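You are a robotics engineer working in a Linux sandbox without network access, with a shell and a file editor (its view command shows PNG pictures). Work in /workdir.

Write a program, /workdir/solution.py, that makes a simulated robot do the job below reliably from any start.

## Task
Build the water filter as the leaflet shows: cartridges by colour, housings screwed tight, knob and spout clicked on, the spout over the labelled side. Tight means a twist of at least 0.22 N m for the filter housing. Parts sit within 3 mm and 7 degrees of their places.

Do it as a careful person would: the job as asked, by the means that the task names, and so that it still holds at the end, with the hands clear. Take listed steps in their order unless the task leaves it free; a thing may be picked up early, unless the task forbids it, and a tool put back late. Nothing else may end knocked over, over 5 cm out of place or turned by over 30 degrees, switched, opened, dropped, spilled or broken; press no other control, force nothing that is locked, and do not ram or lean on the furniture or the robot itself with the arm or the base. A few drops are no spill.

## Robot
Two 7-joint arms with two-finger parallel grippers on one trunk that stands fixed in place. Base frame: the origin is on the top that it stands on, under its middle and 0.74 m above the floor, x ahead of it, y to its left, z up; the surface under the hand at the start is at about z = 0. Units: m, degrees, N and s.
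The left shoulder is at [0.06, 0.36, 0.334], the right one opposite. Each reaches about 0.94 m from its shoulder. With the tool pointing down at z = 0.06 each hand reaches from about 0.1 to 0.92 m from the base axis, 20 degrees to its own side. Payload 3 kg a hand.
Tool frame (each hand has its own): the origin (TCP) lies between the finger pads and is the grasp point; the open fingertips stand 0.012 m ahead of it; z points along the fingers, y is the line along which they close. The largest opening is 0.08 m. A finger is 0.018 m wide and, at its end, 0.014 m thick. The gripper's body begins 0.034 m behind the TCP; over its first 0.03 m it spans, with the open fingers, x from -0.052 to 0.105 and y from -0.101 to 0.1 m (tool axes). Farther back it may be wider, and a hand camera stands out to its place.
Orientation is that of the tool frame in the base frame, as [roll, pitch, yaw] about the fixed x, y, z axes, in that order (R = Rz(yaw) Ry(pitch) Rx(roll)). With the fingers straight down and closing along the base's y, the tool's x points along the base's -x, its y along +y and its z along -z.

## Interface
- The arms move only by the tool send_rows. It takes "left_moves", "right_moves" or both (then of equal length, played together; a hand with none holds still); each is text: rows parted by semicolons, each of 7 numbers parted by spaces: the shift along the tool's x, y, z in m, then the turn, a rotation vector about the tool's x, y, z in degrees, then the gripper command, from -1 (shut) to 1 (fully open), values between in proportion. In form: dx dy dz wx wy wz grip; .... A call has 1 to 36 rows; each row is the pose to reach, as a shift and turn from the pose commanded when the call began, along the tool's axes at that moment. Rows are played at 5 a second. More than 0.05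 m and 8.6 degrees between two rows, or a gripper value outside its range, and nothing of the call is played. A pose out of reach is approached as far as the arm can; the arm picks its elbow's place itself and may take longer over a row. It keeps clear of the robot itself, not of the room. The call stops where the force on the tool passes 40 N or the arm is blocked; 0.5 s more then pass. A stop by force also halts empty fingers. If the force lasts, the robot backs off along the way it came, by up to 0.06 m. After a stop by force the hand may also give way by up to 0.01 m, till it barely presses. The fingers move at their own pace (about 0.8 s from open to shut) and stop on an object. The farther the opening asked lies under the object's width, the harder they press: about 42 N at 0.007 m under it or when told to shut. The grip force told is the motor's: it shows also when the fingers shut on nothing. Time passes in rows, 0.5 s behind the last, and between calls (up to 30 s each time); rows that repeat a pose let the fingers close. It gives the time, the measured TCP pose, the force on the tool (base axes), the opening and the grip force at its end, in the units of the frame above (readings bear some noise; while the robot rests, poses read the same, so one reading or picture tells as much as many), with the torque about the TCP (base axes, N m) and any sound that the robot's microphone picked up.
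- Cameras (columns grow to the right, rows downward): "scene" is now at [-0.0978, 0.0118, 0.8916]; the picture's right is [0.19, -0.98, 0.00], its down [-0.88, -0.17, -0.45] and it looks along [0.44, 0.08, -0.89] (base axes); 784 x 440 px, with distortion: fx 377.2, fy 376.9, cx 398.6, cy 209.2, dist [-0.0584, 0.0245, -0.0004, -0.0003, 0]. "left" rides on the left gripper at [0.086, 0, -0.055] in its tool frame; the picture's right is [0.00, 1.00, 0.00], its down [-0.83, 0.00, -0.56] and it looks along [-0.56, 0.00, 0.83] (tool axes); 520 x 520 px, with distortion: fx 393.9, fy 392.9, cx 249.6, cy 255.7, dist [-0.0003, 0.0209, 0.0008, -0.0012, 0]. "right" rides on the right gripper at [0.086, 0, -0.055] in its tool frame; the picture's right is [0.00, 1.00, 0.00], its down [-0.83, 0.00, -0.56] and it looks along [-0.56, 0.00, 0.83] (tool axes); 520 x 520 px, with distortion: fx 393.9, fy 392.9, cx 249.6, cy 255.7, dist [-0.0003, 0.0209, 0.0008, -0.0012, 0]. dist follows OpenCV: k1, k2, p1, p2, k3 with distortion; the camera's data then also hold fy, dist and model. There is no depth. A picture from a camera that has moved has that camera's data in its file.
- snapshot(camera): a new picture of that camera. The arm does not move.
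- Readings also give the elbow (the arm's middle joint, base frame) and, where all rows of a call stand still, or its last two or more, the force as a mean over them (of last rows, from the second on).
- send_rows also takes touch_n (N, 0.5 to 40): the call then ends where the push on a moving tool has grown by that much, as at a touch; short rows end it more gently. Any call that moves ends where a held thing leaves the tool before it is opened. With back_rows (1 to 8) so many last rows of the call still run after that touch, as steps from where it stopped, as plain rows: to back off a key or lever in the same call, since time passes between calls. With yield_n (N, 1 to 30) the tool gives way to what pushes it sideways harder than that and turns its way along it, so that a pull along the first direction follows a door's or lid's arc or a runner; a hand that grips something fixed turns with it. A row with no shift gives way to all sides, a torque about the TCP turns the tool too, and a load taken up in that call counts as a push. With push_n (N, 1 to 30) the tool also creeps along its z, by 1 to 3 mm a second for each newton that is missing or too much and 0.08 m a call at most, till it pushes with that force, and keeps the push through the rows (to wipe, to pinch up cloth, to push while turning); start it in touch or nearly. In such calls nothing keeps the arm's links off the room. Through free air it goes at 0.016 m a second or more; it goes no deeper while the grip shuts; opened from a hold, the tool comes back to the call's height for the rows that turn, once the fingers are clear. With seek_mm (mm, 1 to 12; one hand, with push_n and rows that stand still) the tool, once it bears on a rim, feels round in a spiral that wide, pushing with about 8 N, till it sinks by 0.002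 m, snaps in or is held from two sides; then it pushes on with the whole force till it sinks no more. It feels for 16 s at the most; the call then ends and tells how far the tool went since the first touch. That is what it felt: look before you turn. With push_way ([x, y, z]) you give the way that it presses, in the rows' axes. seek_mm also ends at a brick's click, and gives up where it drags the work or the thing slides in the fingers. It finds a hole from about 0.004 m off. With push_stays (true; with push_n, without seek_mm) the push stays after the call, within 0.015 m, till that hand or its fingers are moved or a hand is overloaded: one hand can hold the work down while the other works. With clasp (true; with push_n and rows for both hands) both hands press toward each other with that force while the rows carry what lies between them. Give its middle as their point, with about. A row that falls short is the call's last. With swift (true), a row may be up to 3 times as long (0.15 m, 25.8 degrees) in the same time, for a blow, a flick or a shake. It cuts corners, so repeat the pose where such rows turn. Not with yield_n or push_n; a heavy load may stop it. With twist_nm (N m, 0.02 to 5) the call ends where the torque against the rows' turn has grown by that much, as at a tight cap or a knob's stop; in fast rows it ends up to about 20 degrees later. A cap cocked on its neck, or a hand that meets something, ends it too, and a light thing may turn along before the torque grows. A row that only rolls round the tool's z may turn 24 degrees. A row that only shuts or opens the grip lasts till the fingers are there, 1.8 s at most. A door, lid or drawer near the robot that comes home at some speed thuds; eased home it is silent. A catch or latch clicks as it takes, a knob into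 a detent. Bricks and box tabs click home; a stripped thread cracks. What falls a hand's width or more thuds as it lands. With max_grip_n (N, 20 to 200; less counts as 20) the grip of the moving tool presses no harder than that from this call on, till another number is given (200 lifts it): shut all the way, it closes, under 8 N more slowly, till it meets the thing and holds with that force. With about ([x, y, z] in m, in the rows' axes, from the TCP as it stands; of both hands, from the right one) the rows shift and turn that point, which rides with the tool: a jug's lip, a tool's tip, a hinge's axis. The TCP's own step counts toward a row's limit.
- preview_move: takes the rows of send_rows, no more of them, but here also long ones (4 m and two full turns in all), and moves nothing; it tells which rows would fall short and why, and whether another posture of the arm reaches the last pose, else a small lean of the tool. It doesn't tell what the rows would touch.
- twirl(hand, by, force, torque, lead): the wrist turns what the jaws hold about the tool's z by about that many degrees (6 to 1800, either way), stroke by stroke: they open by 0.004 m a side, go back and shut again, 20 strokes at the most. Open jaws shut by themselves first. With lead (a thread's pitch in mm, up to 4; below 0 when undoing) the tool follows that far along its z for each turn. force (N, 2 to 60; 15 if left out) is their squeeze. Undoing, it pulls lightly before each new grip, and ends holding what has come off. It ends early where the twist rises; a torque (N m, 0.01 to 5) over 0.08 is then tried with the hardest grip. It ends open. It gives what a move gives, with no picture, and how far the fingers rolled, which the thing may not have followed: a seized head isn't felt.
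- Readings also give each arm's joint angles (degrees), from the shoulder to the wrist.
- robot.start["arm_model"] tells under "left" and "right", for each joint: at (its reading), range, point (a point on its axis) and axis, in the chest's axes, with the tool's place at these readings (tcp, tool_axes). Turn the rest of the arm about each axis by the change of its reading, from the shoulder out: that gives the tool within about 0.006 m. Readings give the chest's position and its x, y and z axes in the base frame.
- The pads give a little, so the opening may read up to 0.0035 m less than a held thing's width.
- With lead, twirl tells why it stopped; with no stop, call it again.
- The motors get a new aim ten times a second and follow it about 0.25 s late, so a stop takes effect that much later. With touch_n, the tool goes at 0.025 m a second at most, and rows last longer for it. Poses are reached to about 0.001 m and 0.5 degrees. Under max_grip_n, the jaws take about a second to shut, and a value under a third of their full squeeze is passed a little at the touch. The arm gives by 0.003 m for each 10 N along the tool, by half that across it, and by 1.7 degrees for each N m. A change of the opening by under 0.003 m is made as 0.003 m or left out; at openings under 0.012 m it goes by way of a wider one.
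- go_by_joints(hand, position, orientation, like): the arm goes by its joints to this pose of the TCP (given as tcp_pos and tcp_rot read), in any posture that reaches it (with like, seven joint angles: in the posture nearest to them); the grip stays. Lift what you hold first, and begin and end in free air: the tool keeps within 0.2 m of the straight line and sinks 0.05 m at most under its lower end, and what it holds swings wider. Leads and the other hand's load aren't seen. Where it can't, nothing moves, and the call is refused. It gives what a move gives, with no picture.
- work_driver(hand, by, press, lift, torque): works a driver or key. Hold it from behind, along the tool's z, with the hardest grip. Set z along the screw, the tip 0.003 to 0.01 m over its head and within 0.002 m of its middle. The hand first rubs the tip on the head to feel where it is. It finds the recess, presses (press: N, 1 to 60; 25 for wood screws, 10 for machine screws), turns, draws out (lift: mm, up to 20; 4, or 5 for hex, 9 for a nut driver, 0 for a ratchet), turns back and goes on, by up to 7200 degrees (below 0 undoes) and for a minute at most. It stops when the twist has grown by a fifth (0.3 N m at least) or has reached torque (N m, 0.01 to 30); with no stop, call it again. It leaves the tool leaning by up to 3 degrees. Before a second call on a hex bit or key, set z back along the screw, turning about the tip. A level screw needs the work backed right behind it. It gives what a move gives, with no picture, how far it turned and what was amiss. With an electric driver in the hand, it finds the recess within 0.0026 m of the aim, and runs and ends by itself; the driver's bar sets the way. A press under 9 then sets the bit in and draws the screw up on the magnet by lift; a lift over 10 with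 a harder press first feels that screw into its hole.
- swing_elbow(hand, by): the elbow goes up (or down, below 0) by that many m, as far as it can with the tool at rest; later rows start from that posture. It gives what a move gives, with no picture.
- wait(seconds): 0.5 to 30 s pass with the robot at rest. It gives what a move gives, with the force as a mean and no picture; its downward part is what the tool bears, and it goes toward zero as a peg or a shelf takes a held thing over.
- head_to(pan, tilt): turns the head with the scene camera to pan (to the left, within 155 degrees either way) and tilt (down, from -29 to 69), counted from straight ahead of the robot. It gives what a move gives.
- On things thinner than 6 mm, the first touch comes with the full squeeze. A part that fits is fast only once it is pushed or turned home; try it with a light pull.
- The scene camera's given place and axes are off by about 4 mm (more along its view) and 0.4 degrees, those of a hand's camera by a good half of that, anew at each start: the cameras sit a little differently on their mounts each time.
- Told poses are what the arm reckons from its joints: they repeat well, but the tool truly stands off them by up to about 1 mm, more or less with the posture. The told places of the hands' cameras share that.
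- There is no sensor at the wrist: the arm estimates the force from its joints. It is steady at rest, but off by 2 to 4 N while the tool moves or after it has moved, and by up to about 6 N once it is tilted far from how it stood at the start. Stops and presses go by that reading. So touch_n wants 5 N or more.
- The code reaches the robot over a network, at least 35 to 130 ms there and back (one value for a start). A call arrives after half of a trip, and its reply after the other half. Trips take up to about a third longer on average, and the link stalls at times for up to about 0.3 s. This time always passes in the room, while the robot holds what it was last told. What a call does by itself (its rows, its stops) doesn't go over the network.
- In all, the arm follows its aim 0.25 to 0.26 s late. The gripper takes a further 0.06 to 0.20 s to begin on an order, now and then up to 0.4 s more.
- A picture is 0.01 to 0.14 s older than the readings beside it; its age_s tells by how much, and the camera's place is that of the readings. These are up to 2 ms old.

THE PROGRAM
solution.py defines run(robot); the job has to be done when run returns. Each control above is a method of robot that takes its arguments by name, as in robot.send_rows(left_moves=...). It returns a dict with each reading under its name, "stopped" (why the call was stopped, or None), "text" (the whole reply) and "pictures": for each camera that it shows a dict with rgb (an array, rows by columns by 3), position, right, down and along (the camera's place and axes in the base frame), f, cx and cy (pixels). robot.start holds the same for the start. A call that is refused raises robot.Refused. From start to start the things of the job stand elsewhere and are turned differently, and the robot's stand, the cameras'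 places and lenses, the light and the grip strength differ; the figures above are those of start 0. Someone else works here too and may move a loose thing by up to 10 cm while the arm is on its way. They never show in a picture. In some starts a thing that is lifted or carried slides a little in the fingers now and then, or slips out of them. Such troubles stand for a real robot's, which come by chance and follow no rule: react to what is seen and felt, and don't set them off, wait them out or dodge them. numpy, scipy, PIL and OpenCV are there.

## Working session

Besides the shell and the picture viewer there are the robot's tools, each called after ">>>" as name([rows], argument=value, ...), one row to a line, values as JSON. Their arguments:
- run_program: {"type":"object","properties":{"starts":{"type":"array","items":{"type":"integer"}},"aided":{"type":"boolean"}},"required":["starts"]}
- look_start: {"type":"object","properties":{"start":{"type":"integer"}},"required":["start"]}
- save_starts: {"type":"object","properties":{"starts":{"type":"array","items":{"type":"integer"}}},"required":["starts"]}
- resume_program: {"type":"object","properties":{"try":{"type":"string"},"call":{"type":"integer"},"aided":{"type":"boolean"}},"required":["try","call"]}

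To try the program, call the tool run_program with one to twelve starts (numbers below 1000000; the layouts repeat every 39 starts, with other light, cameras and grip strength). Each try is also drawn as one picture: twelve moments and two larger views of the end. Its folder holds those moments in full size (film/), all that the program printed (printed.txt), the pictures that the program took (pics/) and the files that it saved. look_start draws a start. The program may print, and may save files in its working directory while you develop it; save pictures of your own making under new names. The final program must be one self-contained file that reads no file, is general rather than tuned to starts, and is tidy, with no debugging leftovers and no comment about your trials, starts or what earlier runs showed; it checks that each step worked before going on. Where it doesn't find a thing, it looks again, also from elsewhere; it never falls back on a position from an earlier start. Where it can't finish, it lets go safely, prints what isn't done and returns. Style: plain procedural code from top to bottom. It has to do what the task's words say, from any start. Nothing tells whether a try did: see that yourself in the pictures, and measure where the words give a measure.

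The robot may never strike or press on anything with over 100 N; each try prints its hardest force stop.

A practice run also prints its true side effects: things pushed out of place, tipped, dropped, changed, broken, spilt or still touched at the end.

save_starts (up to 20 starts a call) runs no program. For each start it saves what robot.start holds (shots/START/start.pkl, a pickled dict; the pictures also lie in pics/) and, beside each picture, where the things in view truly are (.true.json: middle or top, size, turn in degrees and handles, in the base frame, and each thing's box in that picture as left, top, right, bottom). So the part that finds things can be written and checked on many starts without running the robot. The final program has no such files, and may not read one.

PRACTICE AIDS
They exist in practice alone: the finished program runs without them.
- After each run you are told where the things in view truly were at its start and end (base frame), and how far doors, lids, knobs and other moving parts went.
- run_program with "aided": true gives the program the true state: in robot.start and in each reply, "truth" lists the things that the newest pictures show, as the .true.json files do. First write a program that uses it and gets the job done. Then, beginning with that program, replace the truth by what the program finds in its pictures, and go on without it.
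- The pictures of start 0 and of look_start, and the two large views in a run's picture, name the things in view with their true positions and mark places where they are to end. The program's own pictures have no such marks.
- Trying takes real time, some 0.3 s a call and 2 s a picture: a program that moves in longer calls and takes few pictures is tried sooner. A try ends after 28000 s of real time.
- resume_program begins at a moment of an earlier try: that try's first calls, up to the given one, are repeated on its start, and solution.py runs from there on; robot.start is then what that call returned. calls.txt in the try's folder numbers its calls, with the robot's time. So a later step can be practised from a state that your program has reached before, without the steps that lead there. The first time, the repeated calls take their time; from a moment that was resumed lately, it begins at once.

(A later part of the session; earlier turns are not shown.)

```bash
cd /workdir; ls; ls dev view runs; cat dev/lib0.py
```

```text
dev
pics
runs
shots
solution.py
start0
view
dev:
D1.pkl
e1.py
e2.py
e3.py
e4.py
e5.py
e6.py
e7.py
e8.py
lib0.py
mont.py
vis0.py

runs:
002_start1
004_start0
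005_start0
006_start0
007_start0
008_start0
009_start0
010_start0
011_start7
012_start0
013_start0
013_start39

view:
a.png
b.png
import numpy as np, cv2, pickle, time, os
from scipy.spatial.transform import Rotation as Rot
np.set_printoptions(precision=4, suppress=True, linewidth=200)
S = {}
A = np.array
def unit(v):
    v = np.asarray(v, float); return v/np.linalg.norm(v)
def begin(robot):
    S['robot']=robot; S['r']=robot.start; S['grip']={}; S['n']=0
    for h in ('left','right'):
        S['grip'][h]=1.0 if robot.start[h+'_grip_force']<5 and robot.start[h+'_finger_gap']>0.075 else (-1.0 if robot.start[h+'_grip_force']>5 else robot.start[h+'_finger_gap']/0.04-1)
def pose(h):
    r=S['r']; return A(r[h+'_tcp_pos']), Rot.from_euler('xyz', r[h+'_tcp_rot'], degrees=True).as_matrix()
def frame(z, x):
    z=unit(z); x=A(x,float); x=unit(x-z*(x@z)); return np.column_stack([x,np.cross(z,x),z])
def down(yaw=0.0):
    a=np.radians(yaw); return frame([0,0,-1],[-np.cos(a),-np.sin(a),0])
def rotv(axis,deg):
    return Rot.from_rotvec(unit(axis)*np.radians(deg)).as_matrix()
def show(tag,h):
    r=S['r']; print(tag,h,'t',r['time'],r[h+'_tcp_pos'],r[h+'_tcp_rot'],'F',r[h+'_ft_force'],'M',r[h+'_moment'],'gap',r[h+'_finger_gap'],r[h+'_grip_force'],'q',r[h+'_joint angles'],'stop',r['stopped'])
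    extra=[l for l in r['text'].split('\n') if not l.startswith(('time','left_','right_','chest','head pan'))]
    if extra: print('    ',extra)
def send(h, poses, grip=None, **kw):
    if grip is not None: S['grip'][h]=grip
    p0,R0=pose(h)
    rows=[]
    for p,R in poses:
        d=R0.T@(p-p0); w=np.degrees(Rot.from_matrix(R0.T@R).as_rotvec())
        rows.append(' '.join('%.5f'%v for v in [*d,*w,S['grip'][h]]))
    S['r']=S['robot'].send_rows(**{h+'_moves':';'.join(rows)},**kw)
    return S['r']
def move(h,p,R=None,step=0.04,astep=8.0,grip=None,**kw):
    p=A(p,float)
    for _ in range(6):
        p0,R0=pose(h)
        if R is None: R=R0
        w=Rot.from_matrix(R0.T@R).as_rotvec()
        n=max(1,int(np.ceil(max(np.linalg.norm(p-p0)/step,np.degrees(np.linalg.norm(w))/astep))))
        r=send(h,[(p0+(p-p0)*i/n,R0@Rot.from_rotvec(w*i/n).as_matrix()) for i in range(1,min(n,36)+1)],grip,**kw)
        if n<=36 or r['stopped']: break
    return r
def grip(h,g,**kw):
    S['grip'][h]=g
    S['r']=S['robot'].send_rows(**{h+'_moves':'0 0 0 0 0 0 %.4f'%g},**kw); return S['r']
def snap(cam,name=None):
    r=S['robot'].snapshot(camera=cam)
    p=r['pictures'][cam]
    if name:
        cv2.imwrite(name+'.png',p['rgb'][:,:,::-1]); pickle.dump(dict(p,truth=r.get('truth')),open(name+'.pkl','wb'))
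    return p
CAMP=A([0.086,0,-0.055]); CAMR=np.column_stack([[0,1,0],[-0.8263,0,-0.5632],[-0.5632,0,0.8263]])
def cam_tool(target,along,dist,up):
    z=unit(along); y=unit(A(up,float)-z*(z@A(up,float))); Rc=np.column_stack([np.cross(y,z),y,z])
    R=Rc@CAMR.T
    R=Rot.from_matrix(R).as_matrix()
    return A(target)-z*dist-R@CAMP,R
def exact(h,p,R,**kw):
    move(h,p,R,**kw); move(h,p,R)
def B(X,Y=0.0,Z=0.0,c=(0.235,0.0894),a=-89.64):
    return rotv([0,0,1],a)@A([X,Y,Z])+[c[0],c[1],0]
def truth(*names):
    r=S['robot'].snapshot(camera='scene')
    for t in r['truth']:
        if any(n in t['name'] for n in names): print('   T',t['name'],t['centre'],'yaw',t['yaw'],'tilt',t['tilt'],t['foot_top_z'],t['size'],{k:v for k,v in t.items() if k not in ('name','centre','yaw','tilt','foot_top_z','size')})
def show(tag,h):
    r=S['r']; print(tag,h[0],r['time'],r[h+'_tcp_pos'],r[h+'_tcp_rot'],'F',r[h+'_ft_force'],'M',r[h+'_moment'],'gap',r[h+'_finger_gap'],r[h+'_grip_force'],r['stopped'] or '')
    extra=[l for l in r['text'].split('\n') if not l.startswith(('time','left_','right_','chest','head pan','left joints','right joints'))]
    if extra: print('    ',extra)
def gap(w): return w/0.04-1
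def tsnap(h,name,*names,near=None):
    r=S['robot'].snapshot(camera=h); p=r['pictures'][h]
    cv2.imwrite(name+'.png',p['rgb'][:,:,::-1]); pickle.dump(dict(p,truth=r.get('truth'),tool=pose(h),gap=S['r'][h+'_finger_gap']),open(name+'.pkl','wb'))
    out=[t for t in r['truth'] if any(n in t['name'] for n in names)]
    out.sort(key=lambda t:np.linalg.norm(A(t['centre'][:2])-pose(h)[0][:2]))
    for t in out[:1]: print('   T',name,t['name'],t['centre'],'yaw',t['yaw'],'tilt',t['tilt'],t['foot_top_z'],t['size'])
    return out[0] if out else None
SIDE={'left':-1.0,'right':1.0}
SH={'left':A([0.06,0.36,0.334]),'right':A([0.06,-0.36,0.334])}
LIM=np.radians([[-164,164],[-99,99],[-164,164],[6,174],[-164,164],[-33,179],[-209,119]])
UP,FO,HA=A([0.0825,0,0.316]),A([-0.0825,0,0.384]),A([-0.088,0,0.207])
def rz(a):
    c,s,o=np.cos(a),np.sin(a),np.zeros(np.shape(a)); return np.stack([c,-s,o,s,c,o,o,o,o+1],-1).reshape(np.shape(a)+(3,3))
def ry(a):
    c,s,o=np.cos(a),np.sin(a),np.zeros(np.shape(a)); return np.stack([c,o,s,o,o+1,o,-s,o,c],-1).reshape(np.shape(a)+(3,3))
def fk(h,q):
    s=SIDE[h]; q=np.moveaxis(np.asarray(q),-1,0)
    R3=rz(s*q[0])@ry(q[1])@rz(s*q[2]); R4=R3@ry(q[3]); R6=R4@rz(s*q[4])@ry(q[5])
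    E=SH[h]+R3@UP; W=E+R4@FO
    return W+R6@HA,R6@rz(s*q[6]),E,W
def ik(h,p,R,step=2.0):
    s=SIDE[h]; q7=np.arange(LIM[6,0],LIM[6,1],np.radians(step)); R6=R@rz(-s*q7); v=p-R6@HA-SH[h]
    a,b=np.linalg.norm(UP),np.linalg.norm(FO); c=((v*v).sum(1)-a*a-b*b)/(2*a*b)
    q4=np.arccos(np.clip(c,-1,1))+np.arctan2(UP[0],UP[2])-np.arctan2(FO[0],FO[2])
    u=ry(-q4)@UP+FO; w=np.einsum('nji,nj->ni',R6,v); s5=-w[:,1]/u[:,0]; ok=(abs(c)<1)&(abs(s5)<1); out=[]
    for a5 in (np.arcsin(np.clip(s5,-1,1)),np.pi-np.arcsin(np.clip(s5,-1,1))):
        q6=np.arctan2(u[:,0]*np.cos(a5),u[:,2])-np.arctan2(w[:,0],w[:,2])
        R3=R6@ry(-q6)@rz(-a5)@ry(-q4)
        for g in (1,-1):
            q=np.c_[s*np.arctan2(g*R3[:,1,2],g*R3[:,0,2]),g*np.arccos(np.clip(R3[:,2,2],-1,1)),s*np.arctan2(g*R3[:,2,1],-g*R3[:,2,0]),q4,s*a5,q6,q7]
            q=(q-LIM[:,0])%(2*np.pi)+LIM[:,0]; out.append(q[ok&(q<=LIM[:,1]).all(1)])
    return np.vstack(out)
def joints(h): return np.radians(S['r'][h+'_joint angles'])
def goj(h,p,R,q=None):
    if q is None:
        Q=ik(h,A(p),R); E=fk(h,Q)[2]; m=np.minimum(Q-LIM[:,0],LIM[:,1]-Q)
        q=Q[np.argmax(E[:,2]-0.01*(1/(m+0.02)).sum(1)-0.02*abs(Q[:,2]))]
    try: S['r']=S['robot'].go_by_joints(hand=h,position=[float(v) for v in p],orientation=[float(v) for v in Rot.from_matrix(R).as_euler('xyz',degrees=True)],like=[float(v) for v in np.degrees(q)])
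    except S['robot'].Refused as e: print('refused',e)
    print('goj',h,S['r']['time'],np.round(np.degrees(q),1),'->',S['r'][h+'_joint angles'],S['r'][h+'_elbow'])
def goj(h,p,R,q=None):
    if q is None:
        Q=ik(h,A(p),R); E=fk(h,Q)[2]; m=np.minimum(Q-LIM[:,0],LIM[:,1]-Q)
        q=Q[np.argmax(E[:,2]-0.003*(1/(m+0.02)).sum(1)-0.05*abs(Q[:,2])-2*np.maximum(0,0.25-abs(E[:,1])))]
    try: S['r']=S['robot'].go_by_joints(hand=h,position=[float(v) for v in p],orientation=[float(v) for v in Rot.from_matrix(R).as_euler('xyz',degrees=True)],like=[float(v) for v in np.degrees(q)])
    except S['robot'].Refused as e: print('refused',e,np.round(np.degrees(q),1))
def park(h):
    q=np.radians([-30,0,0,95,0,85,-30]); p,R,_,_=fk(h,q); goj(h,p,R,q)
def goj(h,p,R,q=None):
    if q is None:
        Q=ik(h,A(p),R); E=fk(h,Q)[2]; m=np.minimum(Q-LIM[:,0],LIM[:,1]-Q)
        q=Q[np.argmax(E[:,2]-0.003*(1/(m+0.02)).sum(1)-0.05*abs(Q[:,2])-2*np.maximum(0,0.25-abs(E[:,1])))]
    def one(q):
        p,R,_,_=fk(h,q)
        S['r']=S['robot'].go_by_joints(hand=h,position=[float(v) for v in p],orientation=[float(v) for v in Rot.from_matrix(R).as_euler('xyz',degrees=True)],like=[float(v) for v in np.degrees(q)])
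    try: one(q)
    except S['robot'].Refused as e:
        print('refused',e,np.round(np.degrees(joints(h))),np.round(np.degrees(q)))
        q0=joints(h)
        for f in (0.33,0.67,1): one(q0+(q-q0)*f)
BALLS=A([
 [0,0,0,-0.27,0.085],[0,-0.08,0,-0.28,0.08],
 [1,0,0,-0.17,0.06],[1,0,-0.03,-0.09,0.06],[1,0,-0.07,0,0.062],[1,0,0,0,0.06],
 [2,0,0.07,0,0.062],[2,0,0.035,0.08,0.06],[2,0,0,0.16,0.058],
 [3,0,0,0.23,0.058],[3,0.045,0.03,0.28,0.058],[3,0.0825,0.055,0.316,0.056],
 [4,0,-0.055,0,0.056],[4,-0.045,-0.03,0.04,0.058],[4,-0.0825,0,0.10,0.058],
 [5,0,0,-0.22,0.058],[5,0,0.04,-0.17,0.045],[5,0,0.07,-0.115,0.04],[5,0,0.08,-0.06,0.04],[5,0,0.075,0,0.055],
 [6,0,0,0,0.055],[6,-0.088,0,-0.035,0.05],[6,-0.088,0,0.02,0.05],
 [7,0,0,-0.13,0.047],[7,0,0.075,-0.11,0.03],[7,0,-0.075,-0.11,0.03],[7,0,0.077,-0.06,0.032],[7,0,-0.077,-0.06,0.032],[7,0,0.035,-0.065,0.034],[7,0,-0.035,-0.065,0.034],[7,-0.03,0,-0.06,0.028],[7,0.093,0,-0.065,0.024],[7,0.05,0,-0.08,0.018],[7,0,0.048,-0.012,0.024],[7,0,-0.048,-0.012,0.024]])
LINK=BALLS[:,0].astype(int)
def balls(h,q):
    s=SIDE[h]; q=np.moveaxis(np.asarray(q),-1,0)
    R1=rz(s*q[0]);R2=R1@ry(q[1]);R3=R2@rz(s*q[2]); R4=R3@ry(q[3]); R5=R4@rz(s*q[4]); R6=R5@ry(q[5])
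    E=SH[h]+R3@UP; W=E+R4@FO; O=SH[h]+0*E
    Rs=np.stack([rz(0*q[0]),R1,R2,R3,R4,R5,R6,R6@rz(s*q[6])],-3); Os=np.stack([O,O,O,O,E,W,W,W+R6@HA],-2)
    return Os[...,LINK,:]+np.einsum('...nij,nj->...ni',Rs[...,LINK,:,:],BALLS[:,1:4])
OTHER={'left':'right','right':'left'}
def qcost(h,Q):
    a=balls(h,Q); b=balls(OTHER[h],joints(OTHER[h])); r=BALLS[:,4]
    d=(np.linalg.norm(a[:,9:,None]-b[None,None],axis=3)-r[9:,None]-r).min((1,2))-0.03
    e=(np.linalg.norm(a[:,15:,None]-a[:,None,:9],axis=3)-r[15:,None]-r[:9]).min((1,2))-0.01
    z=np.clip(a[...,2],0,0.9); m=(np.linalg.norm(a-np.stack([-0.12*z,0*z,z],-1),axis=2)-r).min(1)-0.025
    c=np.minimum(np.minimum(d,e),m); l=np.minimum(Q-LIM[:,0],LIM[:,1]-Q)
    return np.where(c>0,0.002/(c+0.005),99)+0.003*(1/(l+0.02)).sum(1)+0.05*abs(Q[:,2])-a[:,11,2]
def goj(h,p,R,q=None):
    if q is None:
        Q=ik(h,A(p),R); c=qcost(h,Q); q=Q[c.argmin()]
        if c.min()>50: print('no free posture',h,p)
    def one(q):
        p,R,_,_=fk(h,q)
        S['r']=S['robot'].go_by_joints(hand=h,position=[float(v) for v in p],orientation=[float(v) for v in Rot.from_matrix(R).as_euler('xyz',degrees=True)],like=[float(v) for v in np.degrees(q)])
    try: one(q)
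    except S['robot'].Refused as e:
        print('refused',e,np.round(np.degrees(joints(h))),np.round(np.degrees(q)))
        q0=joints(h)
        for f in (0.33,0.67,1): one(q0+(q-q0)*f)
def park(h):
    q=np.radians([25,-22,-45,90,0,100,-30]); p,R,_,_=fk(h,q); goj(h,p,R,q)
def show(tag,h):
    r=S['r']; print(tag,h[0],r['time'],r[h+'_tcp_pos'],r[h+'_tcp_rot'],'F',r[h+'_ft_force'],'M',r[h+'_moment'],'gap',r[h+'_finger_gap'],r[h+'_grip_force'])
    extra=[l[:260] for l in r['text'].split('\n') if not l.startswith(('time','left_','right_','chest','head pan','left joints','right joints','stops so'))]
    if extra: print('    ',extra)
def still(h,n,**kw):
    S['r']=S['robot'].send_rows(**{h+'_moves':';'.join(['0 0 0 0 0 0 %.3f'%S['grip'][h]]*n)},**kw)
```

```bash
cd /workdir; cat dev/vis0.py; cat dev/e8.py; cat dev/mont.py
```

```text
import numpy as np, cv2, pickle, json
A=np.array
np.set_printoptions(precision=4, suppress=True, linewidth=200)
def load(f):
    if f.endswith('.pkl'): return pickle.load(open(f,'rb'))
    p={k:(A(v) if isinstance(v,list) else v) for k,v in json.load(open(f[:-4]+'.json')).items()}
    p['rgb']=cv2.imread(f)[:,:,::-1].copy(); return p
def axes(p):
    M=np.column_stack([p['right'],p['down'],p['along']]); u,_,vt=np.linalg.svd(M); return u@vt
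def proj(p,X):
    X=np.asarray(X,float); c=(X-p['position'])@axes(p); z=np.maximum(c[...,2],1e-4); x=c[...,0]/z; y=c[...,1]/z
    k1,k2,p1,p2,k3=p['dist']; r=np.minimum(x*x+y*y,4); g=1+r*(k1+r*(k2+r*k3))
    return np.stack([p['f']*(x*g+2*p1*x*y+p2*(r+2*x*x))+p['cx'],p['fy']*(y*g+p1*(r+2*y*y)+2*p2*x*y)+p['cy']],-1)
def ray(p,uv):
    uv=np.asarray(uv,float); K=A([[p['f'],0,p['cx']],[0,p['fy'],p['cy']],[0,0,1]])
    n=cv2.undistortPoints(uv.reshape(-1,1,2),K,A(p['dist'],float)).reshape(-1,2)
    d=np.c_[n,np.ones(len(n))]@axes(p).T; d/=np.linalg.norm(d,axis=1)[:,None]
    return d.reshape(uv.shape[:-1]+(3,))
def onz(p,uv,z):
    d=ray(p,uv); return p['position']+d*((z-p['position'][2])/d[...,2:3])
def tri(obs):
    M=np.zeros((3,3)); b=np.zeros(3)
    for p,uv in obs:
        d=ray(p,uv); P=np.eye(3)-np.outer(d,d); M+=P; b+=P@p['position']
    X=np.linalg.solve(M,b); return X,[np.round(proj(p,X)-uv,1) for p,uv in obs]
def circ(c,r,n=72,ax=None):
    t=np.linspace(0,2*np.pi,n,endpoint=False)
    if ax is None: u,v=A([1.,0,0]),A([0,1.,0])
    else:
        u=np.cross(ax,[0.3,0.5,0.81]); u/=np.linalg.norm(u); v=np.cross(ax,u)
    return A(c)+r*(np.cos(t)[:,None]*u+np.sin(t)[:,None]*v)
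def draw(p,curves,sc=3,col=(0,255,0),closed=True):
    im=cv2.resize(p['rgb'][:,:,::-1],None,fx=sc,fy=sc,interpolation=cv2.INTER_CUBIC)
    for c in curves:
        uv=(proj(p,c)+0.5)*sc-0.5
        for q in uv: 
            if abs(q).max()<1e4: cv2.circle(im,(int(round(q[0])),int(round(q[1]))),1,col,-1)
    return im
from scipy.spatial.transform import Rotation as Rot
def shifted(p,e):
    R=axes(p); q=dict(p); q['position']=p['position']+R@e[:3]; R=R@Rot.from_rotvec(e[3:]).as_matrix(); q['right'],q['down'],q['along']=R.T; return q
def outline(p,P,gap=3.0):
    uv=proj(p,P); h=cv2.convexHull(uv.astype(np.float32),returnPoints=False).ravel()
    i,j=h,np.roll(h,-1); d=uv[j]-uv[i]; L=np.hypot(*d.T); c=np.r_[0,np.cumsum(L)]
    s=np.arange(gap/2,min(c[-1],4000),gap); k=np.searchsorted(c,s,'right')-1; t=(s-c[k])/L[k]
    n=np.c_[d[k,1],-d[k,0]]/L[k,None]
    return i[k],j[k],t[:,None],n,uv[h]
def efit(pics,model,x,sigma,spans=(8,5,3,2,2),dbg=None):
    # model(x,k)->(pic,[(P,w,keepfn)])
    x=A(x,float); x0=x.copy(); sigma=A(sigma,float)
    for span in spans:
        Js=[];rs=[];ws=[];info=[]
        for k,pic in enumerate(pics):
            if 'f32' not in pic: pic['f32']=cv2.GaussianBlur(pic['rgb'].astype(np.float32),(0,0),0.7)
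            cam,parts=model(x,k); I=[];Jx=[];T=[];N=[];Wt=[];off=0;ID=[]
            for m,(P,w,keep) in enumerate(parts):
                i,j,t,n,_=outline(cam,P); X=P[i]*(1-t)+P[j]*t; ok=np.ones(len(i),bool) if keep is None else keep(X,cam)
                uv=proj(cam,X); ok&=(uv>3).all(1)&(uv<516).all(1)&~((uv[:,1]>355)&((uv[:,0]<115)|(uv[:,0]>390)))
                I.append(i[ok]+off);Jx.append(j[ok]+off);T.append(t[ok]);N.append(n[ok]);Wt.append(np.tile(w,(ok.sum(),1)));off+=len(P);ID+= [m]*ok.sum()
            I,Jx,T,N,Wt=map(np.concatenate,(I,Jx,T,N,Wt))
            if not len(I): continue
            def where(x):
                cam,parts=model(x,k); P=np.vstack([q[0] for q in parts]); return proj(cam,P[I]*(1-T)+P[Jx]*T)
            uv=where(x); s=np.arange(-span-1,span+1.01,0.5)
            g=(uv[:,None]+s[None,:,None]*N[:,None]).astype(np.float32)
            v=cv2.remap(pic['f32'],g[...,0],g[...,1],cv2.INTER_CUBIC,borderMode=cv2.BORDER_REPLICATE)
            d=((v[:,2:]-v[:,:-2])*Wt[:,None]).sum(2); s=s[1:-1]
            peak=(d[:,1:-1]>=d[:,2:])&(d[:,1:-1]>d[:,:-2])
            sc=d[:,1:-1]*peak*np.exp(-0.5*(s[1:-1]/span)**2); b=sc.argmax(1)+1; a=np.arange(len(b))
            r=s[b]+0.25*(d[a,b+1]-d[a,b-1])/np.maximum(2*d[a,b]-d[a,b+1]-d[a,b-1],1e-6)
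            w=np.clip((sc.max(1)-1.5)/4,0,1); r=np.where(w>0,r,0)
            J=np.column_stack([((where(x+np.eye(len(x))[m]*sigma[m]*0.01)-uv)*N).sum(1)*100 for m in range(len(x))]) if not hasattr(model,'cols') else None
            if J is None:
                J=np.zeros((len(r),len(x)))
                for m in model.cols(k): J[:,m]=((where(x+np.eye(len(x))[m]*sigma[m]*0.01)-uv)*N).sum(1)*100
            Js.append(J);rs.append(r);ws.append(w);info.append((k,uv,N,r,w,A(ID)))
        J,r,w=map(np.concatenate,(Js,rs,ws)); dx=np.zeros(len(x)); u=(x-x0)/sigma
        for it in range(6):
            e=r-J@dx; c=max(span*0.6**it*0.6,0.4); ww=w/(1+(e/c)**2)**2
            H=J.T@(J*ww[:,None])+np.eye(len(x)); dx=np.linalg.solve(H,J.T@(ww*r)-u)
        x=x+dx*sigma
    return x,info,np.sqrt(np.diag(np.linalg.inv(H)))*sigma
def drawinfo(pic,inf,sc=3):
    im=cv2.resize(pic['rgb'][:,:,::-1],None,fx=sc,fy=sc,interpolation=cv2.INTER_CUBIC)
    k,uv,N,r,w,_=inf
    for q,rr,ww in zip((uv+0.5)*sc-0.5,r,w):
        cv2.circle(im,(int(round(q[0])),int(round(q[1]))),1,(0,255,0) if ww>0.3 and abs(rr)<0.6 else (0,0,255),-1)
    return im
def housing(robot):
    h='right'; park('left')
    R=down(-92); off=R[:,1]*0.026; c=A([0.402,0.077,0])+off; X=-0.05
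    goj(h,c+[0,0,0.25],R); move(h,c+[0,0,0.05],R,grip=gap(0.016)); move(h,c+[0,0,0.033],R,step=0.01)
    grip(h,-1,max_grip_n=20); move(h,c+[0,0,0.2],R)
    R2=down(90); o2=R2[:,1]*0.025
    goj(h,B(X,0,0.2)+o2,R2); move(h,B(X,0,0.08)+o2,R2); move(h,B(X,0,0.066)+o2,R2,step=0.007)
    grip(h,gap(0.012)); move(h,B(X,0,0.2)+o2,R2); tsnap(h,'w','ring')
    a=A([np.cos(np.radians(41)),np.sin(np.radians(41)),0]); up=A([0,0,1.]); al=np.radians(45)
    R=frame(-(a*np.sin(al)+up*np.cos(al)),-a*np.cos(al)+up*np.sin(al)); p=A([0.386,-0.236,0.0285])+a*0.055
    move(h,B(X,0,0.3)+o2,R2,grip=1); goj(h,p+[0,0,0.25],R); move(h,p+[0,0,0.06],R); tsnap(h,'h0','housing'); move(h,p,R,step=0.02); show('at',h)
    grip(h,-1,max_grip_n=200); show('grip',h); move(h,p+[0,0,0.15],R); show('up',h); tsnap(h,'h1','housing')
    R=rotv(np.cross(a,up),90)@R; p=A([0.45,-0.28,0.0])
    goj(h,p+[0,0,0.2],R); tsnap(h,'h2','housing'); move(h,p+[0,0,0.13],R); move(h,p+[0,0,0.115],R,step=0.004,touch_n=6); show('stand',h)
    grip(h,1); move(h,pose(h)[0]-R[:,2]*0.05,R); t=tsnap(h,'h3','housing'); move(h,pose(h)[0]+[0,0,0.05],R)
    R=down(30); p=A([*t['centre'][:2],0]); goj(h,p+[0,0,0.2],R); tsnap(h,'h4','housing'); move(h,p+[0,0,0.119],R); grip(h,-1); show('grip',h)
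    move(h,p+[0,0,0.34],R); R=down(60); goj(h,B(X,0,0.34),R); move(h,B(X,0,0.19),R); exact(h,B(X,0,0.185),R); tsnap(h,'h5','housing')
    move(h,B(X,0,0.15),R,step=0.004,touch_n=6); show('touch',h); tsnap(h,'h6','housing')
    still(h,4,push_n=10); show('push',h)
    for i in range(3):
        S['r']=robot.twirl(hand=h,by=360,force=40,torque=0.3,lead=3); show('twirl',h); tsnap(h,'h7%d'%i,'housing'); truth('base')
def rest(robot):
    h='left'; park('right')
    R=down(80); c=A([0.333,0.248,0]); goj(h,c+[0,0,0.25],R); move(h,c+[0,0,0.06],R,grip=gap(0.045)); tsnap(h,'k0','knob'); move(h,c+[0,0,0.018],R,step=0.02); show('at',h)
    grip(h,-1,max_grip_n=200); show('grip',h); move(h,c+[0,0,0.25],R); X=0.152
    R=down(-90); goj(h,B(X,0,0.25),R); move(h,B(X,0,0.09),R); exact(h,B(X,0,0.08),R); tsnap(h,'k1','knob')
    move(h,B(X,0,0.055),R,step=0.003,touch_n=6); show('touch',h); tsnap(h,'k2','knob')
    for f in (10,20,28): still(h,6,push_n=f); show('push',h)
    tsnap(h,'k3','knob'); move(h,pose(h)[0]+[0,0,0.006],R,step=0.002,touch_n=5); show('pull',h)
    grip(h,gap(0.045)); move(h,B(X,0,0.3),R); tsnap(h,'k4','knob')
    park('left'); h='right'
    R=down(88); c=A([0.397,-0.079,0]); goj(h,c+[0,0,0.3],R); move(h,c+[0,0,0.21],R,grip=gap(0.04)); tsnap(h,'s0','spout'); move(h,c+[0,0,0.15],R,step=0.02); show('at',h)
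    grip(h,-1,max_grip_n=200); show('grip',h); tsnap(h,'s1','spout'); move(h,c+[0,0,0.19],R,step=0.01); show('up',h); move(h,c+[0,0,0.33],R); t=tsnap(h,'s2','spout')
    X=0.105; R=down(0.4); goj(h,B(X,0,0.33),R); exact(h,B(X,0,0.21),R); tsnap(h,'s3','spout')
    move(h,B(X,0,0.165),R,step=0.004,touch_n=6); show('touch',h); tsnap(h,'s4','spout')
    still(h,4,push_n=20,seek_mm=5); show('seek',h); tsnap(h,'s5','spout')
    still(h,6,push_n=28); show('push',h); move(h,pose(h)[0]+[0,0,0.008],R,step=0.002,touch_n=5); show('pull',h)
    grip(h,gap(0.04)); move(h,B(X,0,0.3),R); tsnap(h,'s6','spout')
def run(robot):
    begin(robot)
    if abs(robot.start['pictures']['scene']['f']-377.2)<0.05: housing(robot)
    else: rest(robot)
import sys,cv2,numpy as np
out=sys.argv[1]; nc=int(sys.argv[2]); sc=float(sys.argv[3])
ims=[cv2.imread(f) for f in sys.argv[4:]]
H=max(i.shape[0] for i in ims); W=max(i.shape[1] for i in ims)
ims=[cv2.copyMakeBorder(i,0,H-i.shape[0],0,W-i.shape[1],0) for i in ims]
for i,f in zip(ims,sys.argv[4:]): cv2.putText(i,f.split('/')[-1][:-4],(3,12),0,0.45,(0,255,255),1)
while len(ims)%nc: ims.append(np.zeros_like(ims[0]))
m=np.vstack([np.hstack(ims[i:i+nc]) for i in range(0,len(ims),nc)])
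cv2.imwrite(out,cv2.resize(m,None,fx=sc,fy=sc,interpolation=cv2.INTER_CUBIC if sc>1 else cv2.INTER_AREA))
```

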